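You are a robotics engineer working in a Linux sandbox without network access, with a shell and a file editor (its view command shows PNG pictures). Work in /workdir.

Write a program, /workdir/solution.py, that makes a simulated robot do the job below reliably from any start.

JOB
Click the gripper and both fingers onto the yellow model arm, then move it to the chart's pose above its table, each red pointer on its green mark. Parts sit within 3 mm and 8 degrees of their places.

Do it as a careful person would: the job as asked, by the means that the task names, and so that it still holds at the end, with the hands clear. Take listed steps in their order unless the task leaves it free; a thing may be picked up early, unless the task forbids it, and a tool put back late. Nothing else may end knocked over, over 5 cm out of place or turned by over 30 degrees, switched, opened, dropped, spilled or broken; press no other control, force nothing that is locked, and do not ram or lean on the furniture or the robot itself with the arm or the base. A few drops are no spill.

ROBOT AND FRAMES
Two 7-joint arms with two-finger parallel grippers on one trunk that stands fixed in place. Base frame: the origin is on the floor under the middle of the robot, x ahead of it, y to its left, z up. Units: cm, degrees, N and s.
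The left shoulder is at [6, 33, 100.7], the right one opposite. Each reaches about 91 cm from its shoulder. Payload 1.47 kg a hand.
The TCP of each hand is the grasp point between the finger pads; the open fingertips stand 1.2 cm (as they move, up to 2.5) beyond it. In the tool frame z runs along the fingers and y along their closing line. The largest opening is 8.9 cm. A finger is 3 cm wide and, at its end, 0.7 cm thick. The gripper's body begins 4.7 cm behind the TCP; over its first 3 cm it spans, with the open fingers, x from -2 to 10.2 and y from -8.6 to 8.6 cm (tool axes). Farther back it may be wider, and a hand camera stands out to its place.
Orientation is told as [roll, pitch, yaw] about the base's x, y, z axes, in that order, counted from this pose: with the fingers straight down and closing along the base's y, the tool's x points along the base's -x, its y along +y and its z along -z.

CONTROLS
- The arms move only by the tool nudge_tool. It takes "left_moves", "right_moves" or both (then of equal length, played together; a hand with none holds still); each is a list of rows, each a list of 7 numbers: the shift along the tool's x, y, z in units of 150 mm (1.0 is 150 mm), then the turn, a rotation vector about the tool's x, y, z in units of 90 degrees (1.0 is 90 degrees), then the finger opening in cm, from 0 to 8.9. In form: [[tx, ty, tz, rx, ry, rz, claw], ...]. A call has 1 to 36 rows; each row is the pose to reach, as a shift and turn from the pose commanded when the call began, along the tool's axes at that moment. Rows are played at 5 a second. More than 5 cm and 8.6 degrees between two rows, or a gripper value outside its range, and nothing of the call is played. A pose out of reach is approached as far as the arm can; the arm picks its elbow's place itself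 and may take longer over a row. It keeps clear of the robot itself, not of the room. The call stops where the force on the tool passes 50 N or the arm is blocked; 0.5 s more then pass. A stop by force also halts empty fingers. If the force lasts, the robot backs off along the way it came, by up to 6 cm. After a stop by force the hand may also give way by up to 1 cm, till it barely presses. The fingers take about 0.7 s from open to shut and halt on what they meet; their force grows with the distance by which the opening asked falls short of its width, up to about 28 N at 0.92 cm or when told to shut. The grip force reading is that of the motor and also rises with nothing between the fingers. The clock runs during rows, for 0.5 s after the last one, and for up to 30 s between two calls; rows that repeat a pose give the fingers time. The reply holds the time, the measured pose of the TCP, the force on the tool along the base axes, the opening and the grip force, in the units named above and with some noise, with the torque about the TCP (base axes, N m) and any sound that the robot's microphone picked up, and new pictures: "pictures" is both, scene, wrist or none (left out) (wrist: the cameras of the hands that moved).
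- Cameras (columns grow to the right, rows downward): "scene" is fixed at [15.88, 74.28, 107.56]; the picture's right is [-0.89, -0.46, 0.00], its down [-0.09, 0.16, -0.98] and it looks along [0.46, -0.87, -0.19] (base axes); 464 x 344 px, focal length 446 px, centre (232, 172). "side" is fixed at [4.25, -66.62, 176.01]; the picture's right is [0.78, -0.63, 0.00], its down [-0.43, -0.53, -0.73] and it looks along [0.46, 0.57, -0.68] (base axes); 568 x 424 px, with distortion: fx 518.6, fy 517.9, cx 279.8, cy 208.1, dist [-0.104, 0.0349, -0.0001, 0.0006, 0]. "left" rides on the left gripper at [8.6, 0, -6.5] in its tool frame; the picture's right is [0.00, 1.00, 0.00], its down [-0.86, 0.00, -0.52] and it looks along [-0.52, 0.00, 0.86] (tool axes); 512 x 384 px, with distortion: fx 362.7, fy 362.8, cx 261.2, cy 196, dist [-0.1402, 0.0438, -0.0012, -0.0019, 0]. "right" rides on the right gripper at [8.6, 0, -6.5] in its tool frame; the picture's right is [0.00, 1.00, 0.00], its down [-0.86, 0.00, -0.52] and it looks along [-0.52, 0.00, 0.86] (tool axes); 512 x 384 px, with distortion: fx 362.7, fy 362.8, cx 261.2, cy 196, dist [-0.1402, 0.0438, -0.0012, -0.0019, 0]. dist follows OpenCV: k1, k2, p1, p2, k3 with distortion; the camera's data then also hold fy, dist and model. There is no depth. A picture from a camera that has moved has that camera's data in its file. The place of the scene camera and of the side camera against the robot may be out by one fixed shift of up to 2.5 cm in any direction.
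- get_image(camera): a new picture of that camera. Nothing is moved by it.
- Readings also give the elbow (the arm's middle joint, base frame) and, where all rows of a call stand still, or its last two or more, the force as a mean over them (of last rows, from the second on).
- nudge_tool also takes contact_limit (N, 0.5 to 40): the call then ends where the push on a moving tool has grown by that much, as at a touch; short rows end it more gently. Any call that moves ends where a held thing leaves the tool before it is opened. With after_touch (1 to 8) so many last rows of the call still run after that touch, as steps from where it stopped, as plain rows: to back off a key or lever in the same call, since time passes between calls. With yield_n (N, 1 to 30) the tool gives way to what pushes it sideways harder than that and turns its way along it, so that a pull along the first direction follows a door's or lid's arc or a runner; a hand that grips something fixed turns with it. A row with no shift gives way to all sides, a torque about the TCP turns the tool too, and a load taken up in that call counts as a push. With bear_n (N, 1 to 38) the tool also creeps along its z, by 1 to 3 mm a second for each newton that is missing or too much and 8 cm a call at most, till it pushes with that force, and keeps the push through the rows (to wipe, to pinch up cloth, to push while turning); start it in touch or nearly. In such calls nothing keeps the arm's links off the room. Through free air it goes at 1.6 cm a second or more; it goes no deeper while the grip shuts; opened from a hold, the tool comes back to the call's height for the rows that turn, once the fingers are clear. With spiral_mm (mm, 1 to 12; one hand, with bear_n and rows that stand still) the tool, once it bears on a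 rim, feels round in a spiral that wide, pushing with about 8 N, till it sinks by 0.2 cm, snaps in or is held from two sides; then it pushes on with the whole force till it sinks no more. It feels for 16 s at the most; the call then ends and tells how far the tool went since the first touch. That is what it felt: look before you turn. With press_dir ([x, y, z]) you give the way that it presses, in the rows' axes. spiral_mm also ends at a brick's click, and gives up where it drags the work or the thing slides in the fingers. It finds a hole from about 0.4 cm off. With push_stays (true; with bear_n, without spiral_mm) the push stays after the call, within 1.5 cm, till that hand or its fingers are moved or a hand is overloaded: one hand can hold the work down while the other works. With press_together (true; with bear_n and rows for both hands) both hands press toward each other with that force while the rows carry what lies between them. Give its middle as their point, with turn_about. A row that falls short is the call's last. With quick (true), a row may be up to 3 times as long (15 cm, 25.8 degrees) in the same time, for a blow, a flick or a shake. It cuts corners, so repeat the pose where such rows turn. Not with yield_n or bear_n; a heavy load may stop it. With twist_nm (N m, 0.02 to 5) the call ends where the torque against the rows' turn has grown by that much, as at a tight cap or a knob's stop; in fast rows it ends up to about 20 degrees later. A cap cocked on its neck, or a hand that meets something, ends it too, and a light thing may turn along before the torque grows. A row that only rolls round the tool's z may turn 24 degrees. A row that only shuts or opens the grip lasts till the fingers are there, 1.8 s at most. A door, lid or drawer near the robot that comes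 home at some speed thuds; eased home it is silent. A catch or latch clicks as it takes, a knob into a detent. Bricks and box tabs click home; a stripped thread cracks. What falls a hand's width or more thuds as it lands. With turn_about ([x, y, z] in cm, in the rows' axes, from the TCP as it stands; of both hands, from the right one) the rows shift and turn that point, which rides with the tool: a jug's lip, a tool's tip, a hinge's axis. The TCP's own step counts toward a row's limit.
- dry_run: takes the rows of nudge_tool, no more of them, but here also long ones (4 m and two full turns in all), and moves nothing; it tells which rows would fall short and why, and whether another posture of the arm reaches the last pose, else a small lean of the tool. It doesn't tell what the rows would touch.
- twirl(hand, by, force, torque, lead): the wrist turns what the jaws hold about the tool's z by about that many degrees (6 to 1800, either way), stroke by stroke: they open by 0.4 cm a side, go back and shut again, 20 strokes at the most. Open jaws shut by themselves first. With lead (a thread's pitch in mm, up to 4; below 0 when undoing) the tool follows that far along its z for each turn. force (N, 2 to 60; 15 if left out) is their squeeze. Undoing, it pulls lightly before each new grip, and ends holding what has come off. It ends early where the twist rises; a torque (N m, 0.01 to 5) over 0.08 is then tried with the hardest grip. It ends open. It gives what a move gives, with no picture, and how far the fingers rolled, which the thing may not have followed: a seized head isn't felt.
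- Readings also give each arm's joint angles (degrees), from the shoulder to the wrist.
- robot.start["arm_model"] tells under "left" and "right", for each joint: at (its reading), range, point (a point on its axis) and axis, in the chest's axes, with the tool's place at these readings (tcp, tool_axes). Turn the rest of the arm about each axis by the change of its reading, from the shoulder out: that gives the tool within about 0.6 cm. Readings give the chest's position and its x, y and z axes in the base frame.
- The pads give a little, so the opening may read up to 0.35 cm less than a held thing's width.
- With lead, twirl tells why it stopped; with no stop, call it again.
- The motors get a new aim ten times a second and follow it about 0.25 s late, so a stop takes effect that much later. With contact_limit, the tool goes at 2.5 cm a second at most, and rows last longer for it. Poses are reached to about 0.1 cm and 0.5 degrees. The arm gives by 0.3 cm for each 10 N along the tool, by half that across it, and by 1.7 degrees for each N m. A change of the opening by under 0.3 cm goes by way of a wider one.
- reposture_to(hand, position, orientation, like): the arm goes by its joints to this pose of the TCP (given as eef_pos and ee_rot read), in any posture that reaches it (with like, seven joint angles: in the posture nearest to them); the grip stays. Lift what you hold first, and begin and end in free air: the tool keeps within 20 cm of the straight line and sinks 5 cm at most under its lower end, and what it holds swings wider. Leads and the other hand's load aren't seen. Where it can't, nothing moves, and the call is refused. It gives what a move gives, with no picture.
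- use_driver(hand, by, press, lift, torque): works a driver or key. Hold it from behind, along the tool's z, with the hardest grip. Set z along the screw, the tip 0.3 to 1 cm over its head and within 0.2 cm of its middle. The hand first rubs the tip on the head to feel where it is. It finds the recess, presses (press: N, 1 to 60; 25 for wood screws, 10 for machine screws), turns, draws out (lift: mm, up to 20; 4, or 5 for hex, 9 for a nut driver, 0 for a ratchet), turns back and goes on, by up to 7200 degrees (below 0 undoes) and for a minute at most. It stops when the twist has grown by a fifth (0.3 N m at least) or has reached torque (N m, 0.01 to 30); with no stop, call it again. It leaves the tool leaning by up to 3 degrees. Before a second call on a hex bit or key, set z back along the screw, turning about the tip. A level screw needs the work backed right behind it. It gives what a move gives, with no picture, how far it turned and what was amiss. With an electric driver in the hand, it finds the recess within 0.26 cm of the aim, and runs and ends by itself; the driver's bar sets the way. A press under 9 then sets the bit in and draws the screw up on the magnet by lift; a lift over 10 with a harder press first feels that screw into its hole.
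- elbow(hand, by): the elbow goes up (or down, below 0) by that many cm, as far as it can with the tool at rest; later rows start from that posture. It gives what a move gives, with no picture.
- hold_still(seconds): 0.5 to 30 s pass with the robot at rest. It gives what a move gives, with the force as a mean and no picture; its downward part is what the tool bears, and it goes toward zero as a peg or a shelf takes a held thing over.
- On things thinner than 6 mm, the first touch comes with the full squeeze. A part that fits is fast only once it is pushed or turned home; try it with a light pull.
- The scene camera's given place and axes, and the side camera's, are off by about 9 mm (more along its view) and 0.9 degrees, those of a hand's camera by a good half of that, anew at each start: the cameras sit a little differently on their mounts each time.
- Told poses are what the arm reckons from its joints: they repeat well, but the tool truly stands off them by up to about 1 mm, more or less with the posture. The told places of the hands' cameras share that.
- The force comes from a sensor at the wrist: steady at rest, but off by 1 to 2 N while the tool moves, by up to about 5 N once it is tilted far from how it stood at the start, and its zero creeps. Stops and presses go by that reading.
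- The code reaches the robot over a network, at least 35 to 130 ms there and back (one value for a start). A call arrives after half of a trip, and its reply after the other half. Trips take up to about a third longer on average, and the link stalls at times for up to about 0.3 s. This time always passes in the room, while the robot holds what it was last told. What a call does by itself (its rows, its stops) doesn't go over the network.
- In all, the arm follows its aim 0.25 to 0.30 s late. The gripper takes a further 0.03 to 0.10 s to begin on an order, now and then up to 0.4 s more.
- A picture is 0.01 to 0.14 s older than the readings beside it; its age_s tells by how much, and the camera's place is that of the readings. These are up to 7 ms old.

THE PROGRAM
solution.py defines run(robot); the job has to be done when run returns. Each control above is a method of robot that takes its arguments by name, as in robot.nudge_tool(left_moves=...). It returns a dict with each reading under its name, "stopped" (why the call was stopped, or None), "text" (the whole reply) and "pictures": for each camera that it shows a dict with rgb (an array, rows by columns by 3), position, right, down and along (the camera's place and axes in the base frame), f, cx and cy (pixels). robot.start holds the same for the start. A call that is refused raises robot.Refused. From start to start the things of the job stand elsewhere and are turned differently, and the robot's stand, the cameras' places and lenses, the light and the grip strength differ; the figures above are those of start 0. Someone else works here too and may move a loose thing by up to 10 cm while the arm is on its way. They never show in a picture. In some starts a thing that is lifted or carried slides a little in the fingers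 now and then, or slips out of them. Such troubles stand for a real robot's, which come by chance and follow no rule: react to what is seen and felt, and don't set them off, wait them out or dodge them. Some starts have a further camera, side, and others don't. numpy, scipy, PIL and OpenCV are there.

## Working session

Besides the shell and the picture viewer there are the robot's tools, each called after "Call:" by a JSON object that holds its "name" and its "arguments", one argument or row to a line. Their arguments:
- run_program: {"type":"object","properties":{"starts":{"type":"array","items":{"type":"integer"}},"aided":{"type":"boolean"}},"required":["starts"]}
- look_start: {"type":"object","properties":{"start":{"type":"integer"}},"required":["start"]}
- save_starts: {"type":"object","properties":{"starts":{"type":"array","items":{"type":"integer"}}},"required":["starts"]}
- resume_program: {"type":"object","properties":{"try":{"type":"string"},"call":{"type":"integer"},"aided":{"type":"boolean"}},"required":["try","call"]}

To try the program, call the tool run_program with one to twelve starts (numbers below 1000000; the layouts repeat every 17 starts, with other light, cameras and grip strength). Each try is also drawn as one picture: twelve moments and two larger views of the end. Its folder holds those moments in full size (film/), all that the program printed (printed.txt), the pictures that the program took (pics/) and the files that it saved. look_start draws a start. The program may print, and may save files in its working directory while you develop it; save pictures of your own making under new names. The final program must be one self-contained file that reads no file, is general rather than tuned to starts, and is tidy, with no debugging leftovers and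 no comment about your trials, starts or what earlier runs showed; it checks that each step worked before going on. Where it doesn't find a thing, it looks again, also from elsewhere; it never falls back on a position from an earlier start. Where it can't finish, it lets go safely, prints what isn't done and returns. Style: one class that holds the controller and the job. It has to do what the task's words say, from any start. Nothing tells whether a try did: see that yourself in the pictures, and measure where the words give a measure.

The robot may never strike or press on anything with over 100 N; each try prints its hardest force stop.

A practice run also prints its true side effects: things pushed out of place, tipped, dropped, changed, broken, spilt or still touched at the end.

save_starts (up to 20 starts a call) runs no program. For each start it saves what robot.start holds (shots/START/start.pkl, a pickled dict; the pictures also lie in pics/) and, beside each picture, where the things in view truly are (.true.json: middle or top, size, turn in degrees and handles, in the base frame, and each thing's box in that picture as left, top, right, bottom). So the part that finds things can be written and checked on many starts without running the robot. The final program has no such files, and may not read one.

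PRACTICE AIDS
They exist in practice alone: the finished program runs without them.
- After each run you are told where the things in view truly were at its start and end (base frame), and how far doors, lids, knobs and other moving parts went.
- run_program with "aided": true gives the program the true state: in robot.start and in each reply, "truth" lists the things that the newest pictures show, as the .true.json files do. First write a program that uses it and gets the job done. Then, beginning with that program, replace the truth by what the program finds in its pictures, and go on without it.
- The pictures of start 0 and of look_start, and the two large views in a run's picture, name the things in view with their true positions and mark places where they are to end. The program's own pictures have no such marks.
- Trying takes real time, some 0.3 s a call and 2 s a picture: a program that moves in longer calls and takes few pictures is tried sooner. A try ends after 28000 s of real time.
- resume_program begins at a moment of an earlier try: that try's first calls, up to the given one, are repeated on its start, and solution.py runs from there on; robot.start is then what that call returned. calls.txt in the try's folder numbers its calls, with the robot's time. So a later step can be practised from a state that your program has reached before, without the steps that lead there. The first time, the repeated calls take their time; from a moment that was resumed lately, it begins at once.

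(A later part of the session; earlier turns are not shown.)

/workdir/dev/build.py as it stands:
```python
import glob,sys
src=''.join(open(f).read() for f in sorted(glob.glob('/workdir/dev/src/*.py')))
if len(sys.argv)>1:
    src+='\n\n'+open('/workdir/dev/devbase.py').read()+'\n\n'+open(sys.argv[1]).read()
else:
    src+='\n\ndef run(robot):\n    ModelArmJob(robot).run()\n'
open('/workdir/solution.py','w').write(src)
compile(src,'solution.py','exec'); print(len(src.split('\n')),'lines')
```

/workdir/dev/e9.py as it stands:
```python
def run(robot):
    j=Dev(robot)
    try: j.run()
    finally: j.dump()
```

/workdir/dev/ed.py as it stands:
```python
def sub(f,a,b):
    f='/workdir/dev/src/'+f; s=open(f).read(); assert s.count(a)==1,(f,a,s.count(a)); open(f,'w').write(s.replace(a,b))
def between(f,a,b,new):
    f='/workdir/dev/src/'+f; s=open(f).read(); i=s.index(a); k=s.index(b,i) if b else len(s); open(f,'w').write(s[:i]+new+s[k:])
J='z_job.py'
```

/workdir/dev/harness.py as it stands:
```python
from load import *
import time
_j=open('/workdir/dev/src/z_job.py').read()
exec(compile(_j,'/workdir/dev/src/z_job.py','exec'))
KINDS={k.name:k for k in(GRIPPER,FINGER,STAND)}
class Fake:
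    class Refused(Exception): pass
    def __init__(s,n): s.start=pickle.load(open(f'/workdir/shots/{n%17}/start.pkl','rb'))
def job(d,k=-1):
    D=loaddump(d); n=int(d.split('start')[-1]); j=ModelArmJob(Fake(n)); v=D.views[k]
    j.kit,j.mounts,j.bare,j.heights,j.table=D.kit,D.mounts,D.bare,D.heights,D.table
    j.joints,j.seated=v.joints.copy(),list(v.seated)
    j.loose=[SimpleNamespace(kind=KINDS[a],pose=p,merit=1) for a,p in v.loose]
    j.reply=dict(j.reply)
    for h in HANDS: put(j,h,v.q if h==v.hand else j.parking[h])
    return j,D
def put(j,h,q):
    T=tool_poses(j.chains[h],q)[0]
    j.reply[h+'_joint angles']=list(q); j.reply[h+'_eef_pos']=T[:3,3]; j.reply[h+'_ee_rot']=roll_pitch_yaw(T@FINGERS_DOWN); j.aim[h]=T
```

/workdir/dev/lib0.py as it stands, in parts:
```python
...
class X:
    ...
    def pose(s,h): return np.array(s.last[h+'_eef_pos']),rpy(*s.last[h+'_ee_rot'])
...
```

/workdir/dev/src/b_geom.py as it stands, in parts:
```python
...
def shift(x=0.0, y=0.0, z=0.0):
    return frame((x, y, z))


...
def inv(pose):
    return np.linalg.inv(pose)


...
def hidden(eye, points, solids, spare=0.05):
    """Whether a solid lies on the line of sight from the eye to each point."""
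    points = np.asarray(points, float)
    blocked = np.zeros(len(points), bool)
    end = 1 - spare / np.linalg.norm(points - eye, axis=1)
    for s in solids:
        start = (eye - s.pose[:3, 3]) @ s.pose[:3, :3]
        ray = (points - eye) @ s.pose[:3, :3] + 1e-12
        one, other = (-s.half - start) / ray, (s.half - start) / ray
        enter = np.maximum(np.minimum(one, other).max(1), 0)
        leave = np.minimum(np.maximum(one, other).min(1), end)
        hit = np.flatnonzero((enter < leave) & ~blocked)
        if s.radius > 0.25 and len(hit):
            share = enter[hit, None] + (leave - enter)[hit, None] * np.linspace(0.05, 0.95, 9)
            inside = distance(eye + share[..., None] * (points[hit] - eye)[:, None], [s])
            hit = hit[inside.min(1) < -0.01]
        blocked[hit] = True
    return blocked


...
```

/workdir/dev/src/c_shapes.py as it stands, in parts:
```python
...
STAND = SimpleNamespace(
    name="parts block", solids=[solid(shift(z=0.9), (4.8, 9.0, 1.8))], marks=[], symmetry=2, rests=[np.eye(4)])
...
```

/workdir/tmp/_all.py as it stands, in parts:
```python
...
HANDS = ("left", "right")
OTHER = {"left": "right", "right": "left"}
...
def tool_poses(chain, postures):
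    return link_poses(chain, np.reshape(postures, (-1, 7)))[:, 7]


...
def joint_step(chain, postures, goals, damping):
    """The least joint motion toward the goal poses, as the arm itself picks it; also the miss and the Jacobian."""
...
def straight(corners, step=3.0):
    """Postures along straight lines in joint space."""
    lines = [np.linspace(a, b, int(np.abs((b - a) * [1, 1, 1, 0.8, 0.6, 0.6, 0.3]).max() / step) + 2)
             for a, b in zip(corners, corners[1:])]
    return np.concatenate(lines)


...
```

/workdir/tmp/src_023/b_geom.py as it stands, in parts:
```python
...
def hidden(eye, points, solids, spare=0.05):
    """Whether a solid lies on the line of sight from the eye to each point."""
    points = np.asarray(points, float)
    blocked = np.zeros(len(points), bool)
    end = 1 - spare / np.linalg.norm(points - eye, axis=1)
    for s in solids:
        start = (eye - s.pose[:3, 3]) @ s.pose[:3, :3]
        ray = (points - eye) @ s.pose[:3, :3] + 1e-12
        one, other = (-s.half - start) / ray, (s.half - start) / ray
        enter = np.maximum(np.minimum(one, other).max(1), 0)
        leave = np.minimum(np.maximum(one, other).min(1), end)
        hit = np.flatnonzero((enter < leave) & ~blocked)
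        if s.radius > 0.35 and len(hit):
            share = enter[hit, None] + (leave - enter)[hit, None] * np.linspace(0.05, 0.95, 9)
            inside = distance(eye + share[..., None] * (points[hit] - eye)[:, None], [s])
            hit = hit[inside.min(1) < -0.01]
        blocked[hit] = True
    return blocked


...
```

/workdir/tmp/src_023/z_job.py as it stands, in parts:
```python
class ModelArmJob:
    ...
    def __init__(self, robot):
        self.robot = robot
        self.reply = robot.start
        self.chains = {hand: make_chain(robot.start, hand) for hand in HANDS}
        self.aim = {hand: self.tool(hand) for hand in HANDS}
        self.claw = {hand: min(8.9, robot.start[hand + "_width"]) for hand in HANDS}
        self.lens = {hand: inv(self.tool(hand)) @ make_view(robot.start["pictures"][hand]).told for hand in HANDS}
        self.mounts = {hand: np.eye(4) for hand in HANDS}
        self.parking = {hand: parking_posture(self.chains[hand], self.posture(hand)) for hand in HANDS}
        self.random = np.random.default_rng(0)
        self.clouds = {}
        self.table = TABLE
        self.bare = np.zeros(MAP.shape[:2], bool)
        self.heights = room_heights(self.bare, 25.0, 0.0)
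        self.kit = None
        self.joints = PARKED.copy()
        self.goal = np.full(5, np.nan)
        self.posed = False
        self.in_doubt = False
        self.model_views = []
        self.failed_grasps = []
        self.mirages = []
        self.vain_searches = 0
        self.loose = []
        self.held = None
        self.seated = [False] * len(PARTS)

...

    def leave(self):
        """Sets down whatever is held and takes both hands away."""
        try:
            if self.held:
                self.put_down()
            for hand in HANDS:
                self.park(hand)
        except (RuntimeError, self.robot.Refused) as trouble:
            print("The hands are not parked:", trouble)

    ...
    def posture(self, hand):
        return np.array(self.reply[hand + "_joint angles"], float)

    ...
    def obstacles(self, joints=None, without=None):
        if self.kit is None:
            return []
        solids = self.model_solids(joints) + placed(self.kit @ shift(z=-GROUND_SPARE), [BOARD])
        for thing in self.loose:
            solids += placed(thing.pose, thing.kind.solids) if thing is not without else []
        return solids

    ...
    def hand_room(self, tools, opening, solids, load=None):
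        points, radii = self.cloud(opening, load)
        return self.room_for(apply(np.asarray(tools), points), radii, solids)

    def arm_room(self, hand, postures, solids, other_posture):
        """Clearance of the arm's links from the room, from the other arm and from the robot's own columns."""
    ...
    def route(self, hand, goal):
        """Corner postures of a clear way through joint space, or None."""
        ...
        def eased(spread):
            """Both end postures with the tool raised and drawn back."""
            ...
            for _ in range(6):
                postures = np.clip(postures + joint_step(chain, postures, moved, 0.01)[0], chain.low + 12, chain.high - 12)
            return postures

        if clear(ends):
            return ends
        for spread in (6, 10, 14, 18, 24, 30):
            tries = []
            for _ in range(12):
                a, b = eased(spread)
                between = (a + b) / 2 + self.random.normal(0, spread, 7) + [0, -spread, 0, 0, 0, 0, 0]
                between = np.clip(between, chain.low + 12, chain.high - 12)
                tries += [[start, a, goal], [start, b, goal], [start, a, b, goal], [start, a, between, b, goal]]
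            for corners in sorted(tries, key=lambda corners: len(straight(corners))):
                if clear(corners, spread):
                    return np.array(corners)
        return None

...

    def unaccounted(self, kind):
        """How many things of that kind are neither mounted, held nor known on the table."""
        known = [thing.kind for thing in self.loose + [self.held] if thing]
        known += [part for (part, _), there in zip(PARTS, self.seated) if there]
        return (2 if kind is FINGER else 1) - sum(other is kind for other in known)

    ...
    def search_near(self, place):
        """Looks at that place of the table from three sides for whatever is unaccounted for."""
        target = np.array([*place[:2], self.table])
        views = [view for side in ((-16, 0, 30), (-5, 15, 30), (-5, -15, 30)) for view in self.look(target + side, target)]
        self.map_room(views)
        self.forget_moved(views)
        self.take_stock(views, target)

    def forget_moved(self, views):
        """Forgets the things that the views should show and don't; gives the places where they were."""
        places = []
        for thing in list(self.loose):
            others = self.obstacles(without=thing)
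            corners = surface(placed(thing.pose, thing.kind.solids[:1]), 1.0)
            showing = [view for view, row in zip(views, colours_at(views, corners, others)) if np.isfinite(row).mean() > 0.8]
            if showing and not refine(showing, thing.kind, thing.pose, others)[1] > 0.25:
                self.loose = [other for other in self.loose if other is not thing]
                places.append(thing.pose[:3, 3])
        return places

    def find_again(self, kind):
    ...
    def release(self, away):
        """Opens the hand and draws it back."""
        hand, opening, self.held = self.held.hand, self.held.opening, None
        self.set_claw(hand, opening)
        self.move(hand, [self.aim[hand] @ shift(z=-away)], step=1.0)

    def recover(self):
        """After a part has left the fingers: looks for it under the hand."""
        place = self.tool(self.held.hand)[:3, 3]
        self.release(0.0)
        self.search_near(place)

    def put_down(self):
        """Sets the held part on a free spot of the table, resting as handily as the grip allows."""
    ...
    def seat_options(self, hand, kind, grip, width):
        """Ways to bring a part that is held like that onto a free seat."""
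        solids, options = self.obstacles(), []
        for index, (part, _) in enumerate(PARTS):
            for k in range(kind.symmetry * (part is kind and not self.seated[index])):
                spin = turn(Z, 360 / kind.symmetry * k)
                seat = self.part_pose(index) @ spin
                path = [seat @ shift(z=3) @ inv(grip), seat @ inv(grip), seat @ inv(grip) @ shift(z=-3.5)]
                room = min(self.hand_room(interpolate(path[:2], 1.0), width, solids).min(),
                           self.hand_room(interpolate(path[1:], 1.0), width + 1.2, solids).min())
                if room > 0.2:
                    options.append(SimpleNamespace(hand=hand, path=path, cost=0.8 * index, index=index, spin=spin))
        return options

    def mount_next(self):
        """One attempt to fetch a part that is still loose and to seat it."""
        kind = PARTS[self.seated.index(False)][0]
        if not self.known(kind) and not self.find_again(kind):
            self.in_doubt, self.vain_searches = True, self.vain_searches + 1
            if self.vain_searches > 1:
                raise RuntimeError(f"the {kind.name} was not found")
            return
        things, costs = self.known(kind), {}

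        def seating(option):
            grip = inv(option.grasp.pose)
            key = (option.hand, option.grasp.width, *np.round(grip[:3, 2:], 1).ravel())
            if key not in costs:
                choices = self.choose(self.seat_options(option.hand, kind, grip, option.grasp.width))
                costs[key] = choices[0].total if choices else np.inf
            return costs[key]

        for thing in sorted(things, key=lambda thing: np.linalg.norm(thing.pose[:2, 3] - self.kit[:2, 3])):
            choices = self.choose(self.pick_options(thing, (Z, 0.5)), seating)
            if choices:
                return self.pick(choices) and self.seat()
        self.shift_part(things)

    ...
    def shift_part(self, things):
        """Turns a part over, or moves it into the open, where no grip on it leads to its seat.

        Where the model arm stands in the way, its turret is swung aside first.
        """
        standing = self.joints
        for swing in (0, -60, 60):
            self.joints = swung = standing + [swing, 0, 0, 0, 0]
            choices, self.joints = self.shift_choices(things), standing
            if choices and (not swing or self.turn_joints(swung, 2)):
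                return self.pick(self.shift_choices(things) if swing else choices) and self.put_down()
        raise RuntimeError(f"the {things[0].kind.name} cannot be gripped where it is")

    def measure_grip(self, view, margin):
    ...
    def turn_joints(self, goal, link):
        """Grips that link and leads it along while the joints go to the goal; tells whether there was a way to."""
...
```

```bash
cd /workdir/dev; grep -B3 -A6 "NO ROUTE" ../runs/023_start7/log.txt | cut -c1-160 | tail -14; python3 - <<'E'
from ed import *
sub('b_geom.py','s.radius > 0.25 and','s.radius > 0.35 and')
sub(J,'''                if room > 0.2:
                    options.append(SimpleNamespace(hand=hand, path=path, cost=0.8 * index, index=index, spin=spin))
''','''                blind = (inv(seat) @ path[0] @ self.lens[hand])[2, 3] < 5
                if room > 0.2:
                    options.append(SimpleNamespace(hand=hand, path=path, cost=0.8 * index + 4 * blind, index=index, spin=spin))
''')
sub(J,'''        self.release(0.0)
        self.search_near(place)
''','''        self.release(0.0)
        self.in_doubt = True
        self.search_near(place)
''')
sub(J,'''            self.in_doubt, self.vain_searches = True, self.vain_searches + 1
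            if self.vain_searches > 1:
                raise RuntimeError(f"the {kind.name} was not found")
            return
''','''            return self.try_anew(f"the {kind.name} was not found")
''')
sub(J,'''        raise RuntimeError(f"the {things[0].kind.name} cannot be gripped where it is")
''','''        self.mirages += [thing.pose for thing in things]
        self.forget(*things)
        self.try_anew(f"the {things[0].kind.name} cannot be gripped where it is")
''')
sub(J,'self.vain_searches = 0','self.setbacks = 0')
sub(J,'''    def leave(self):''','''    def try_anew(self, trouble):
        """Has everything looked over again after a setback, and gives up at the third one."""
        self.in_doubt, self.setbacks = True, self.setbacks + 1
        if self.setbacks > 2:
            raise RuntimeError(trouble)

    def leave(self):''')
sub(J,'''    def unaccounted(self, kind):''','''    def forget(self, *things):
        self.loose = [other for other in self.loose if not any(other is thing for thing in things)]

    def unaccounted(self, kind):''')
s=open('src/z_job.py').read()
print(s.count('self.loose = [other for other in self.loose if other is not thing]'))
open('src/z_job.py','w').write(s.replace('self.loose = [other for other in self.loose if other is not thing]','self.forget(thing)'))
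E
grep -n "forget_moved" src/z_job.py
```

```text
   [290 nudge_tool] ['heard: click, click']
   [291 nudge_tool] ['heard: click']
turn_joints [280-292 v52 cpu 1] (True, 4, array([ 29.3 , -60.34, 119.92, -59.66,  90.  ]), [30.0, -60.0, 120.0, -60.0, 89.2])
route [295-295 v52 cpu 1] NO ROUTE
route [295-295 v52 cpu 2] NO ROUTE
route [295-295 v52 cpu 2] NO ROUTE
   [305 nudge_tool] ['heard: click, click, click, click']
   [306 nudge_tool] ['heard: click, click, click']
   [307 nudge_tool] ['heard: click']
turn_joints [292-308 v52 cpu 8] (True, 3, array([-30.,  30.,  60.,  90.,  90.]), [-29.8, 29.4, 60.2, 89.3, 90.0])
parts_seen [318-318 v54 cpu 0] ([True, True, True], array([0.83, 0.9 , 0.94]))
inspect [308-318 v54 cpu 3] (array([-29.94,  29.46,  60.25,  89.02,  90.79]), [-29.8, 29.4, 60.2, 89.3, 90.0], array([-1.8 ,  2.  ,  1.  ,  0.52,  0.55]))
3
443:        self.forget_moved(views)
446:    def forget_moved(self, views):
461:        self.forget_moved(views)
```

```bash
cd /workdir/dev; cat > t13.py <<'E'
from harness import *
j,D=job('/workdir/runs/023_start7',52)
j.seated=[True]*3; j.joints=np.array([29.3,-60.34,119.92,-59.66,90.]); j.loose=[t for t in j.loose if t.kind is STAND]
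for h in HANDS: put(j,h,j.parking[h])
def reach(ch):
    for c in ch[:3]:
        print([None if r is None else len(r) for r in (j.route(c.hand,c.posture) for _ in range(6))])
    c=ch[0]; chain=j.chains[c.hand]; S=j.obstacles(); T0=c.path[0]
    for back,up in((0,0),(3,0),(6,0),(10,0),(6,6),(10,10),(14,14),(0,8)):
        m=shift(z=up)@T0@shift(z=-back); q=c.posture[None]
        for _ in range(6): q=np.clip(q+joint_step(chain,q,m,0.01)[0],chain.low+12,chain.high-12)
        out=[]
        for a,b in((j.posture(c.hand),q[0]),(q[0],c.posture)):
            P=straight([a,b],1.5); T=tool_poses(chain,P)
            out.append('%.1f %.1f'%(j.hand_room(T,8.9,S).min(),j.arm_room(c.hand,P,S,j.posture(OTHER[c.hand])).min()))
        print(back,up,q[0].round(),out)
j.reach=reach
j.turn_joints(np.array([-30,30,60,90,90.]),3)
E
python3 t13.py
```

```text
[4, 4, 3, 3, 3, 3]
[3, 3, 3, 3, 4, 3]
[None, 3, 5, 3, 3, 3]
0 0 [ 71.  40.  -5.  95. -83.  92. 135.] ['-1.6 1.9', '3.0 3.0']
3 0 [ 73.  41.  -4.  94. -81.  95. 135.] ['-1.6 1.4', '3.0 1.4']
6 0 [ 76.  42.  -3.  92. -80.  98. 135.] ['-1.3 -1.3', '3.0 -1.3']
10 0 [ 79.  44.  -2.  89. -78. 102. 134.] ['-0.1 -4.8', '3.0 -4.8']
6 6 [ 76.  36.  -4.  93. -81.  99. 129.] ['-0.1 -2.5', '3.0 -2.5']
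10 10 [ 80.  34.  -2.  89. -79. 103. 124.] ['2.9 -5.1', '3.0 -5.1']
14 14 [ 83.  34.  -2.  84. -79. 108. 119.] ['3.0 -6.9', '3.0 -6.9']
0 8 [ 72.  32.  -6.  96. -84.  93. 128.] ['-0.6 3.0', '3.0 3.0']
```

```bash
cd /workdir/dev; python3 - <<'E'
from ed import *
sub(J,'''            for _ in range(12):
                a, b = eased(spread)''','''            for _ in range(20):
                a, b = eased(spread)''')
sub(J,'''        """Forgets the things that the views should show and don't; gives the places where they were."""
        places = []
''','''        """Forgets the things that the views should show and don't."""
''')
sub(J,'''                places.append(thing.pose[:3, 3])
        return places
''','')
E
sed -i "s/^_wrap('forget_moved'.*/_wrap('forget',lambda s,r,p,*t:[x.kind.name for x in t] if s.tag!='pick' else None)/" devbase.py; python3 build.py e9.py
```

```text
1833 lines
```

Call:
{"name": "run_program", "arguments": {
  "starts": [38,39,40,41,42,43,44,45,46,47,48,49],
  "aided": true
}}

```text
start 38: the program ran to its end; ended at 250 s after 159 calls; force stops 0; side effects: none; picture: runs/024_start38/film.png
truly, at the start (base frame, cm): model gripper middle [51.7, -20.5, 75.2], turned 115.0 degrees; model finger middle [39.9, 4.7, 76.9], turned -179.0 degrees; model finger middle [49.9, 20.1, 75.9], turned 55.0 degrees; model arm flange middle [45.5, 9.7, 98.5], turned to 0.0 degrees (shut -30.0, open 150.0); model forearm middle [44.1, 15.6, 92.2], turned to 120.0 degrees (shut 0.0, open 120.0); model arm wrist middle [45.5, 9.7, 96.2], turned to -60.0 degrees (shut -90.0, open 120.0); model arm boom middle [43.1, 13.9, 86.3], turned to -60.0 degrees (shut -60.0, open 60.0); model arm turret middle [46.8, 10.4,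 81.9], turned to 30.0 degrees (shut -120.0, open 120.0); parts block middle [37.7, 25.0, 74.9], turned -90.0 degrees; model arm chart middle [69.8, -17.1, 87.3], turned -87.0 degrees; black hose plug middle [37.2, 46.3, 74.7], turned -7.0 degrees
truly, at the end (base frame, cm): model gripper middle [36.5, -4.9, 89.1], turned 150.0 degrees; model finger middle [37.6, -5.5, 86.7], turned 60.0 degrees; model finger middle [35.4, -4.2, 86.7], turned -30.0 degrees; black hose plug middle [37.2, 46.3, 74.7], turned -7.0 degrees; green hose plug middle [40.8, 55.8, 74.7], turned -7.0 degrees
truly, parts that move: model arm flange turns from -30 (shut) to 150 (open) degrees: 0 at the start, -0.1 to 90 on the way, 90 at the end; model forearm turns from 0 (shut) to 120 (open) degrees: 120 at the start, 60.9 to 120 on the way, 60.9 at the end; model arm wrist turns from -90 (shut) to 120 (open) degrees: -60 at the start, -60.4 to 89 on the way, 89 at the end; model arm boom turns from -60 (shut) to 60 (open) degrees: -60 at the start, -60 to 29.9 on the way, 29.9 at the end; model arm turret turns from -120 (shut) to 120 (open) degrees: 30 at the start, -30.1 to 30 on the way, -30.1 at the end
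Done: parts mounted, all pointers on their marks.
real 192 s, robot 142 s; calls 159, pics 27

start 39: the program ran to its end; ended at 245 s after 155 calls; force stops 0; side effects: none; picture: runs/024_start39/film.png
truly, at the start (base frame, cm): model gripper middle [42.8, -3.5, 75.2], turned -10.0 degrees; model finger middle [43.5, 2.6, 75.9], turned 106.0 degrees; model finger middle [45.3, 17.6, 75.9], turned 139.0 degrees; model arm flange middle [60.5, -0.3, 98.5], turned to 0.0 degrees (shut -30.0, open 150.0); model arm wrist middle [60.5, -0.3, 96.2], turned to -60.0 degrees (shut -90.0, open 120.0); model forearm middle [59.1, 5.6, 92.2], turned to 120.0 degrees (shut 0.0, open 120.0); model arm boom middle [58.1, 3.9, 86.3], turned to -60.0 degrees (shut -60.0, open 60.0); red hose plug middle [41.4, 35.3, 74.7], turned -7.0 degrees; parts block middle [52.7, 15.0, 74.9], turned -90.0 degrees; model arm turret middle [61.8, 0.4, 81.9], turned to 30.0 degrees (shut -120.0, open 120.0); black hose plug middle [52.2, 36.3, 74.7], turned -7.0 degrees; yellow hose plug middle [48.6, 42.8, 74.7], turned -7.0 degrees; blue hose plug middle [45.0, 46.8, 74.7], turned -7.0 degrees; green hose plug middle [55.8, 45.8, 74.7], turned -7.0 degrees
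truly, at the end (base frame, cm): model gripper middle [51.5, -14.9, 89.1], turned -30.0 degrees; model finger middle [52.6, -15.5, 86.7], turned 150.0 degrees; model finger middle [50.4, -14.2, 86.7], turned -30.0 degrees
truly, parts that move: model arm flange turns from -30 (shut) to 150 (open) degrees: 0 at the start, -0.1 to 90 on the way, 90 at the end; model arm wrist turns from -90 (shut) to 120 (open) degrees: -60 at the start, -60.2 to 89.4 on the way, 89.3 at the end; model forearm turns from 0 (shut) to 120 (open) degrees: 120 at the start, 60.3 to 120 on the way, 60.4 at the end; model arm boom turns from -60 (shut) to 60 (open) degrees: -60 at the start, -60 to 30.2 on the way, 30.2 at the end; model arm turret turns from -120 (shut) to 120 (open) degrees: 30 at the start, -30.1 to 30 on the way, -30.1 at the end
Done: parts mounted, all pointers on their marks.
real 179 s, robot 138 s; calls 155, pics 26

start 40: the program ran to its end; ended at 227 s after 145 calls; force stops 0; side effects: none; picture: runs/024_start40/film.png
truly, at the start (base frame, cm): model gripper middle [35.5, 2.7, 75.2], turned -94.0 degrees; model finger middle [38.0, 9.2, 75.9], turned -27.0 degrees; model finger middle [56.0, -2.5, 76.9], turned 153.0 degrees; model forearm middle [54.1, 10.6, 92.2], turned to 120.0 degrees (shut 0.0, open 120.0); model arm flange middle [55.5, 4.7, 98.5], turned to 0.0 degrees (shut -30.0, open 150.0); model arm boom middle [53.1, 8.9, 86.3], turned to -60.0 degrees (shut -60.0, open 60.0); model arm wrist middle [55.5, 4.7, 96.2], turned to -60.0 degrees (shut -90.0, open 120.0); black hose plug middle [47.2, 41.3, 74.7], turned -7.0 degrees; parts block middle [47.7, 20.0, 74.9], turned -90.0 degrees; model arm turret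 middle [56.8, 5.4, 81.9], turned to 30.0 degrees (shut -120.0, open 120.0); red hose plug middle [36.4, 40.3, 74.7], turned -7.0 degrees; green hose plug middle [50.8, 50.8, 74.7], turned -7.0 degrees; blue hose plug middle [40.0, 51.8, 74.7], turned -7.0 degrees; model arm chart middle [75.8, -20.8, 87.3], turned -104.0 degrees
truly, at the end (base frame, cm): model gripper middle [46.6, -9.8, 89.4], turned -31.0 degrees; model finger middle [45.5, -9.1, 87.0], turned -122.0 degrees; model finger middle [47.7, -10.5, 87.0], turned 149.0 degrees; blue hose plug middle [40.0, 51.8, 74.7], turned -7.0 degrees; red hose plug middle [36.4, 40.3, 74.7], turned -7.0 degrees
truly, parts that move: model forearm turns from 0 (shut) to 120 (open) degrees: 120 at the start, 60.2 to 120 on the way, 60.2 at the end; model arm flange turns from -30 (shut) to 150 (open) degrees: 0 at the start, 0 to 90 on the way, 90 at the end; model arm boom turns from -60 (shut) to 60 (open) degrees: -60 at the start, -60 to 29.4 on the way, 29.4 at the end; model arm wrist turns from -90 (shut) to 120 (open) degrees: -60 at the start, -60.3 to 90.1 on the way, 90 at the end; model arm turret turns from -120 (shut) to 120 (open) degrees: 30 at the start, -30 to 30.1 on the way, -30 at the end
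Done: parts mounted, all pointers on their marks.
real 180 s, robot 136 s; calls 145, pics 26

start 41: the program crashed; ended at 61 s after 48 calls; force stops 0; side effects: none; picture: runs/024_start41/film.png
truly, at the start (base frame, cm): model gripper middle [36.4, -31.2, 75.2], turned 81.0 degrees; model finger middle [40.3, 4.9, 75.9], turned -72.0 degrees; model finger middle [37.9, -21.4, 75.9], turned -179.0 degrees; model arm flange middle [55.5, -5.3, 98.5], turned to 0.0 degrees (shut -30.0, open 150.0); model arm wrist middle [55.5, -5.3, 96.2], turned to -60.0 degrees (shut -90.0, open 120.0); model forearm middle [54.1, 0.6, 92.2], turned to 120.0 degrees (shut 0.0, open 120.0); model arm boom middle [53.1, -1.1, 86.3], turned to -60.0 degrees (shut -60.0, open 60.0); model arm turret middle [56.8, -4.6, 81.9], turned to 30.0 degrees (shut -120.0, open 120.0); parts block middle [47.7, 10.0, 74.9], turned -90.0 degrees; black hose plug middle [47.2, 31.3, 74.7], turned -7.0 degrees
truly, at the end (base frame, cm): model gripper middle [36.4, -31.2, 75.2], turned 81.0 degrees; model finger middle [40.3, 4.9, 75.9], turned -72.0 degrees; model finger middle [37.9, -21.4, 75.9], turned -179.0 degrees; model arm wrist middle [55.5, -5.3, 96.2], turned to -60.0 degrees (shut -90.0, open 120.0); model arm flange middle [55.5, -5.3, 98.5], turned to 0.0 degrees (shut -30.0, open 150.0); model forearm middle [54.1, 0.6, 92.2], turned to 120.0 degrees (shut 0.0, open 120.0); model arm boom middle [53.1, -1.1, 86.3], turned to -60.0 degrees (shut -60.0, open 60.0); model arm turret middle [56.8, -4.6, 81.9], turned to 30.0 degrees (shut -120.0, open 120.0); parts block middle [47.7, 10.0, 74.9], turned -90.0 degrees; model arm chart middle [80.5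, -21.3, 87.3], turned -94.0 degrees
truly, parts that move: model arm flange turns from -30 (shut) to 150 (open) degrees: 0 at the start, 0 to 0 on the way, 0 at the end; model arm wrist turns from -90 (shut) to 120 (open) degrees: -60 at the start, -60 to -60 on the way, -60 at the end; model forearm turns from 0 (shut) to 120 (open) degrees: 120 at the start, 120 to 120 on the way, 120 at the end; model arm boom turns from -60 (shut) to 60 (open) degrees: -60 at the start, -60 to -60 on the way, -60 at the end; model arm turret turns from -120 (shut) to 120 (open) degrees: 30 at the start, 30 to 30 on the way, 30 at the end
real 53 s, robot 33 s; calls 48, pics 10
Traceback (most recent call last):
  File "solution.py", line 1831, in run
    try: j.run()
         ~~~~~^^
  File "solution.py", line 974, in run
    self.take_stock(self.survey(self.find_kit()))
    ~~~~~~~~~~~~~~~^^^^^^^^^^^^^^^^^^^^^^^^^^^^^^
  File "solution.py", line 1806, in g
    try: r=f(s,*a,**k)
           ~^^^^^^^^^^
  File "solution.py", line 1369, in take_stock
    found = [thing for rest in kind.rests[:3] for thing in self.spot(views, kind, rest, low, high)]
                                                           ~~~~~~~~~^^^^^^^^^^^^^^^^^^^^^^^^^^^^^^
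  File "solution.py", line 1356, in spot
    pose, share = settle(views, kind, pose, solids)
                  ~~~~~~^^^^^^^^^^^^^^^^^^^^^^^^^^^
  File "solution.py", line 916, in settle
    fits = [refine(views, kind, centre @ turn(Z, yaw) @ inv(centre) @ pose, others) for yaw in yaws]
            ~~~~~~^^^^^^^^^^^^^^^^^^^^^^^^^^^^^^^^^^^^^^^^^^^^^^^^^^^^^^^^^^^^^^^^^
  File "solution.py", line 863, in refine
    values, shares = fit_edges(views, lambda v: drawn(kind, moved(v)), spread, others, reaches)
                     ~~~~~~~~~^^^^^^^^^^^^^^^^^^^^^^^^^^^^^^^^^^^^^^^^^^^^^^^^^^^^^^^^^^^^^^^^^
  File "solution.py", line 1778, in fit_edges
    r=_fit(*a,**k); LAST[0]=r; return r
  File "solution.py", line 615, in fit_edges
    owners, local, pixels, normals = shown_contours(view, trials[0], list(others))
                                     ~~~~~~~~~~~~~~^^^^^^^^^^^^^^^^^^^^^^^^^^^^^^^
  File "solution.py", line 593, in shown_contours
    parts = [contours([s], eye, spacing) for s in solids]
             ~~~~~~~~^^^^^^^^^^^^^^^^^^^
  File "solution.py", line 158, in contours
    facing = ((local - rim) * normals).sum(1) > 0
               ~~~~~~^~~~~
ValueError: operands could not be broadcast together with shapes (3,) (0,)

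start 42: the program ran to its end; ended at 261 s after 163 calls; force stops 0; side effects: none; picture: runs/024_start42/film.png
truly, at the start (base frame, cm): model gripper middle [48.1, -24.6, 75.2], turned 83.0 degrees; model finger middle [56.1, 3.4, 76.9], turned 36.0 degrees; model finger middle [60.2, 7.4, 76.9], turned 8.0 degrees; model arm flange middle [65.5, 9.7, 98.5], turned to 0.0 degrees (shut -30.0, open 150.0); model arm wrist middle [65.5, 9.7, 96.2], turned to -60.0 degrees (shut -90.0, open 120.0); model forearm middle [64.1, 15.6, 92.2], turned to 120.0 degrees (shut 0.0, open 120.0); model arm boom middle [63.1, 13.9, 86.3], turned to -60.0 degrees (shut -60.0, open 60.0); model arm turret middle [66.8, 10.4, 81.9], turned to 30.0 degrees (shut -120.0, open 120.0); parts block middle [57.7, 25.0, 74.9], turned -90.0 degrees; red hose plug middle [46.4, 45.3, 74.7], turned -7.0 degrees
truly, at the end (base frame, cm): model gripper middle [56.6, -4.8, 89.3], turned 149.0 degrees; model finger middle [57.7, -5.5, 86.9], turned -121.0 degrees; model finger middle [55.5, -4.2, 86.9], turned -32.0 degrees
truly, parts that move: model arm flange turns from -30 (shut) to 150 (open) degrees: 0 at the start, -0.2 to 90 on the way, 90 at the end; model arm wrist turns from -90 (shut) to 120 (open) degrees: -60 at the start, -60 to 89.9 on the way, 89.9 at the end; model forearm turns from 0 (shut) to 120 (open) degrees: 120 at the start, 60.3 to 120 on the way, 60.3 at the end; model arm boom turns from -60 (shut) to 60 (open) degrees: -60 at the start, -60 to 29.6 on the way, 29.6 at the end; model arm turret turns from -120 (shut) to 120 (open) degrees: 30 at the start, -29.8 to 30.1 on the way, -29.8 at the end
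Done: parts mounted, all pointers on their marks.
real 193 s, robot 143 s; calls 163, pics 26

start 43: the program ran to its end; ended at 238 s after 154 calls; force stops 0; side effects: none; picture: runs/024_start43/film.png
truly, at the start (base frame, cm): model gripper middle [52.9, -41.4, 75.2], turned 10.0 degrees; model finger middle [47.5, 0.2, 75.9], turned -32.0 degrees; model finger middle [42.7, -18.1, 75.9], turned 21.0 degrees; model arm flange middle [65.5, -5.3, 98.5], turned to 0.0 degrees (shut -30.0, open 150.0); model forearm middle [64.1, 0.6, 92.2], turned to 120.0 degrees (shut 0.0, open 120.0); model arm wrist middle [65.5, -5.3, 96.2], turned to -60.0 degrees (shut -90.0, open 120.0); model arm boom middle [63.1, -1.1, 86.3], turned to -60.0 degrees (shut -60.0, open 60.0); model arm turret middle [66.8, -4.6, 81.9], turned to 30.0 degrees (shut -120.0, open 120.0); parts block middle [57.7, 10.0, 74.9], turned -90.0 degrees; red hose plug middle [46.4, 30.3, 74.7], turned -7.0 degrees; black hose plug middle [57.2, 31.3, 74.7], turned -7.0 degrees
truly, at the end (base frame, cm): model gripper middle [56.6, -19.9, 89.3], turned 150.0 degrees; model finger middle [57.7, -20.5, 86.9], turned -30.0 degrees; model finger middle [55.4, -19.3, 86.9], turned -120.0 degrees
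truly, parts that move: model arm flange turns from -30 (shut) to 150 (open) degrees: 0 at the start, 0 to 90.4 on the way, 90 at the end; model forearm turns from 0 (shut) to 120 (open) degrees: 120 at the start, 60.1 to 120 on the way, 60.1 at the end; model arm wrist turns from -90 (shut) to 120 (open) degrees: -60 at the start, -60.1 to 89.7 on the way, 89.6 at the end; model arm boom turns from -60 (shut) to 60 (open) degrees: -60 at the start, -60 to 29.9 on the way, 29.9 at the end; model arm turret turns from -120 (shut) to 120 (open) degrees: 30 at the start, -29.9 to 30 on the way, -29.9 at the end
Done: parts mounted, all pointers on their marks.
real 174 s, robot 135 s; calls 154, pics 26

start 44: the program ran to its end; ended at 263 s after 166 calls; force stops 0; side effects: none; picture: runs/024_start44/film.png
truly, at the start (base frame, cm): model gripper middle [67.0, -12.9, 75.2], turned -5.0 degrees; model finger middle [63.4, 18.4, 75.9], turned 60.0 degrees; model finger middle [52.3, 5.7, 76.9], turned 146.0 degrees; model forearm middle [59.1, 15.6, 92.2], turned to 120.0 degrees (shut 0.0, open 120.0); model arm flange middle [60.5, 9.7, 98.5], turned to 0.0 degrees (shut -30.0, open 150.0); model arm wrist middle [60.5, 9.7, 96.2], turned to -60.0 degrees (shut -90.0, open 120.0); model arm boom middle [58.1, 13.9, 86.3], turned to -60.0 degrees (shut -60.0, open 60.0); parts block middle [52.7, 25.0, 74.9], turned -90.0 degrees; model arm turret middle [61.8, 10.4, 81.9], turned to 30.0 degrees (shut -120.0, open 120.0); red hose plug middle [41.4, 45.3, 74.7], turned -7.0 degrees; black hose plug middle [52.2, 46.3, 74.7], turned -7.0 degrees; yellow hose plug middle [48.6, 52.8, 74.7], turned -7.0 degrees; blue hose plug middle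 [45.0, 56.8, 74.7], turned -7.0 degrees; model arm chart middle [83.9, -11.2, 87.3], turned -93.0 degrees; green hose plug middle [55.8, 55.8, 74.7], turned -7.0 degrees
truly, at the end (base frame, cm): model gripper middle [51.6, -4.9, 89.0], turned -30.0 degrees; model finger middle [52.7, -5.6, 86.7], turned 150.0 degrees; model finger middle [50.5, -4.3, 86.7], turned 150.0 degrees; red hose plug middle [41.4, 45.3, 74.7], turned -7.0 degrees; blue hose plug middle [45.0, 56.8, 74.7], turned -7.0 degrees
truly, parts that move: model forearm turns from 0 (shut) to 120 (open) degrees: 120 at the start, 60.7 to 120 on the way, 60.7 at the end; model arm flange turns from -30 (shut) to 150 (open) degrees: 0 at the start, 0 to 90.1 on the way, 90 at the end; model arm wrist turns from -90 (shut) to 120 (open) degrees: -60 at the start, -60.1 to 89 on the way, 89 at the end; model arm boom turns from -60 (shut) to 60 (open) degrees: -60 at the start, -60 to 30.1 on the way, 30.1 at the end; model arm turret turns from -120 (shut) to 120 (open) degrees: 30 at the start, -29.7 to 30 on the way, -29.7 at the end
Done: parts mounted, all pointers on their marks.
real 195 s, robot 149 s; calls 166, pics 26

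start 45: the program ran to its end; ended at 309 s after 188 calls; force stops 0; side effects: none; picture: runs/024_start45/film.png
truly, at the start (base frame, cm): model gripper middle [45.2, -36.0, 75.2], turned -58.0 degrees; model finger middle [48.2, -30.6, 75.9], turned -43.0 degrees; model finger middle [67.6, 2.4, 75.9], turned 100.0 degrees; model arm flange middle [65.5, -10.3, 98.5], turned to 0.0 degrees (shut -30.0, open 150.0); blue hose plug middle [50.0, 36.8, 74.7], turned -7.0 degrees; model arm wrist middle [65.5, -10.3, 96.2], turned to -60.0 degrees (shut -90.0, open 120.0); yellow hose plug middle [53.6, 32.8, 74.7], turned -7.0 degrees; green hose plug middle [60.8, 35.8, 74.7], turned -7.0 degrees; red hose plug middle [46.4, 25.3, 74.7], turned -7.0 degrees; model forearm middle [64.1, -4.4, 92.2], turned to 120.0 degrees (shut 0.0, open 120.0); model arm boom middle [63.1, -6.1, 86.3], turned to -60.0 degrees (shut -60.0, open 60.0); black hose plug middle [57.2, 26.3, 74.7], turned -7.0 degrees; model arm turret middle [66.8, -9.6, 81.9], turned to 30.0 degrees (shut -120.0, open 120.0)
truly, at the end (base frame, cm): model gripper middle [56.7, -24.9, 89.3], turned 150.0 degrees; model finger middle [55.6, -24.3, 87.0], turned -30.0 degrees; model finger middle [57.8, -25.5, 87.0], turned 151.0 degrees
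truly, parts that move: model arm flange turns from -30 (shut) to 150 (open) degrees: 0 at the start, -0.3 to 90 on the way, 90 at the end; model arm wrist turns from -90 (shut) to 120 (open) degrees: -60 at the start, -60.3 to 90.2 on the way, 90.2 at the end; model forearm turns from 0 (shut) to 120 (open) degrees: 120 at the start, 60.2 to 120 on the way, 60.2 at the end; model arm boom turns from -60 (shut) to 60 (open) degrees: -60 at the start, -60 to 29.5 on the way, 29.5 at the end; model arm turret turns from -120 (shut) to 120 (open) degrees: 30 at the start, -29.6 to 30 on the way, -29.6 at the end
Done: parts mounted, all pointers on their marks.
real 212 s, robot 170 s; calls 188, pics 27

start 46: the program ran to its end; ended at 277 s after 169 calls; force stops 0; side effects: none; picture: runs/024_start46/film.png
truly, at the start (base frame, cm): model gripper middle [55.3, -30.7, 75.2], turned 48.0 degrees; model finger middle [63.8, 13.7, 75.9], turned 3.0 degrees; model finger middle [60.9, 7.6, 75.9], turned 59.0 degrees; model forearm middle [54.1, 0.6, 92.2], turned to 120.0 degrees (shut 0.0, open 120.0); model arm flange middle [55.5, -5.3, 98.5], turned to 0.0 degrees (shut -30.0, open 150.0); model arm wrist middle [55.5, -5.3, 96.2], turned to -60.0 degrees (shut -90.0, open 120.0); model arm boom middle [53.1, -1.1, 86.3], turned to -60.0 degrees (shut -60.0, open 60.0); parts block middle [47.7, 10.0, 74.9], turned -90.0 degrees; model arm turret middle [56.8, -4.6, 81.9], turned to 30.0 degrees (shut -120.0, open 120.0); red hose plug middle [36.4, 30.3, 74.7], turned -7.0 degrees; black hose plug middle [47.2, 31.3, 74.7], turned -7.0 degrees; yellow hose plug middle [43.6, 37.8, 74.7], turned -7.0 degrees
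truly, at the end (base frame, cm): model gripper middle [46.7, -19.9, 89.2], turned 151.0 degrees; model finger middle [45.5, -19.3, 86.8], turned -119.0 degrees; model finger middle [47.8, -20.5, 86.8], turned 151.0 degrees; blue hose plug middle [40.0, 41.8, 74.7], turned -7.0 degrees; model arm wrist middle [46.6, -19.9, 93.2], turned to 90.0 degrees (shut -90.0, open 120.0)
truly, parts that move: model forearm turns from 0 (shut) to 120 (open) degrees: 120 at the start, 60.4 to 120 on the way, 60.4 at the end; model arm flange turns from -30 (shut) to 150 (open) degrees: 0 at the start, -0.4 to 90.1 on the way, 90 at the end; model arm wrist turns from -90 (shut) to 120 (open) degrees: -60 at the start, -60.3 to 90 on the way, 90 at the end; model arm boom turns from -60 (shut) to 60 (open) degrees: -60 at the start, -60 to 29.9 on the way, 29.9 at the end; model arm turret turns from -120 (shut) to 120 (open) degrees: 30 at the start, -29.6 to 30.1 on the way, -29.6 at the end
Done: parts mounted, all pointers on their marks.
real 219 s, robot 162 s; calls 169, pics 28

start 47: the program ran to its end; ended at 243 s after 150 calls; force stops 0; side effects: none; picture: runs/024_start47/film.png
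truly, at the start (base frame, cm): model gripper middle [54.6, -26.5, 75.2], turned -143.0 degrees; model finger middle [33.7, -9.5, 75.9], turned -166.0 degrees; model finger middle [51.2, -10.5, 76.9], turned -37.0 degrees; model arm flange middle [55.5, -0.3, 98.5], turned to 0.0 degrees (shut -30.0, open 150.0); model forearm middle [54.1, 5.6, 92.2], turned to 120.0 degrees (shut 0.0, open 120.0); model arm wrist middle [55.5, -0.3, 96.2], turned to -60.0 degrees (shut -90.0, open 120.0); model arm boom middle [53.1, 3.9, 86.3], turned to -60.0 degrees (shut -60.0, open 60.0); model arm turret middle [56.8, 0.4, 81.9], turned to 30.0 degrees (shut -120.0, open 120.0); parts block middle [47.7, 15.0, 74.9], turned -90.0 degrees; model arm chart middle [73.4, -31.9, 87.3], turned -100.0 degrees
truly, at the end (base frame, cm): model gripper middle [46.6, -15.0, 89.1], turned -29.0 degrees; model finger middle [45.5, -14.4, 86.7], turned -29.0 degrees; model finger middle [47.8, -15.6, 86.7], turned -30.0 degrees
truly, parts that move: model arm flange turns from -30 (shut) to 150 (open) degrees: 0 at the start, 0 to 90 on the way, 90 at the end; model forearm turns from 0 (shut) to 120 (open) degrees: 120 at the start, 60.3 to 120 on the way, 60.3 at the end; model arm wrist turns from -90 (shut) to 120 (open) degrees: -60 at the start, -60.4 to 89.4 on the way, 89.3 at the end; model arm boom turns from -60 (shut) to 60 (open) degrees: -60 at the start, -60 to 30.3 on the way, 30.3 at the end; model arm turret turns from -120 (shut) to 120 (open) degrees: 30 at the start, -29.5 to 30 on the way, -29.5 at the end
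Done: parts mounted, all pointers on their marks.
real 186 s, robot 139 s; calls 150, pics 26

start 48: the program ran to its end; ended at 229 s after 146 calls; force stops 0; side effects: none; picture: runs/024_start48/film.png
truly, at the start (base frame, cm): model gripper middle [43.7, -32.7, 75.2], turned -49.0 degrees; model finger middle [36.1, -1.5, 75.9], turned 12.0 degrees; model finger middle [53.7, -10.2, 76.9], turned 116.0 degrees; model arm flange middle [55.5, -0.3, 98.5], turned to 0.0 degrees (shut -30.0, open 150.0); model arm wrist middle [55.5, -0.3, 96.2], turned to -60.0 degrees (shut -90.0, open 120.0); model forearm middle [54.1, 5.6, 92.2], turned to 120.0 degrees (shut 0.0, open 120.0); model arm boom middle [53.1, 3.9, 86.3], turned to -60.0 degrees (shut -60.0, open 60.0); model arm turret middle [56.8, 0.4, 81.9], turned to 30.0 degrees (shut -120.0, open 120.0); parts block middle [47.7, 15.0, 74.9], turned -90.0 degrees
truly, at the end (base frame, cm): model gripper middle [46.6, -14.8, 89.3], turned -31.0 degrees; model finger middle [45.5, -14.2, 86.9], turned -121.0 degrees; model finger middle [47.7, -15.5, 86.9], turned 149.0 degrees; red hose plug middle [36.4, 35.3, 74.7], turned -7.0 degrees
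truly, parts that move: model arm flange turns from -30 (shut) to 150 (open) degrees: 0 at the start, 0 to 90 on the way, 90 at the end; model arm wrist turns from -90 (shut) to 120 (open) degrees: -60 at the start, -60 to 90.1 on the way, 90 at the end; model forearm turns from 0 (shut) to 120 (open) degrees: 120 at the start, 60.2 to 120 on the way, 60.2 at the end; model arm boom turns from -60 (shut) to 60 (open) degrees: -60 at the start, -60 to 29.7 on the way, 29.7 at the end; model arm turret turns from -120 (shut) to 120 (open) degrees: 30 at the start, -29.9 to 30 on the way, -29.9 at the end
Done: parts mounted, all pointers on their marks.
real 175 s, robot 132 s; calls 146, pics 26

start 49: the program ran to its end; ended at 239 s after 154 calls; force stops 0; side effects: none; picture: runs/024_start49/film.png
truly, at the start (base frame, cm): model gripper middle [40.0, -2.1, 75.2], turned -3.0 degrees; model finger middle [44.2, 5.7, 75.9], turned -49.0 degrees; model finger middle [54.9, 26.0, 75.9], turned -150.0 degrees; model forearm middle [59.1, 10.6, 92.2], turned to 120.0 degrees (shut 0.0, open 120.0); model arm flange middle [60.5, 4.7, 98.5], turned to 0.0 degrees (shut -30.0, open 150.0); model arm wrist middle [60.5, 4.7, 96.2], turned to -60.0 degrees (shut -90.0, open 120.0); model arm boom middle [58.1, 8.9, 86.3], turned to -60.0 degrees (shut -60.0, open 60.0); parts block middle [52.7, 20.0, 74.9], turned -90.0 degrees; model arm turret middle [61.8, 5.4, 81.9], turned to 30.0 degrees (shut -120.0, open 120.0); red hose plug middle [41.4, 40.3, 74.7], turned -7.0 degrees; black hose plug middle [52.2, 41.3, 74.7], turned -7.0 degrees; yellow hose plug middle [48.6, 47.8, 74.7], turned -7.0 degrees; green hose plug middle [55.8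, 50.8, 74.7], turned -7.0 degrees; model arm chart middle [83.6, -17.8, 87.3], turned -92.0 degrees
truly, at the end (base frame, cm): model gripper middle [51.5, -9.9, 89.1], turned 151.0 degrees; model finger middle [52.6, -10.6, 86.8], turned -119.0 degrees; model finger middle [50.4, -9.3, 86.8], turned 151.0 degrees; red hose plug middle [41.4, 40.3, 74.7], turned -7.0 degrees
truly, parts that move: model forearm turns from 0 (shut) to 120 (open) degrees: 120 at the start, 60.3 to 120 on the way, 60.3 at the end; model arm flange turns from -30 (shut) to 150 (open) degrees: 0 at the start, -0.1 to 90.2 on the way, 90 at the end; model arm wrist turns from -90 (shut) to 120 (open) degrees: -60 at the start, -60.4 to 89.5 on the way, 89.4 at the end; model arm boom turns from -60 (shut) to 60 (open) degrees: -60 at the start, -60 to 30.2 on the way, 30.2 at the end; model arm turret turns from -120 (shut) to 120 (open) degrees: 30 at the start, -30 to 30 on the way, -30 at the end
Done: parts mounted, all pointers on their marks.
real 184 s, robot 143 s; calls 154, pics 26
```

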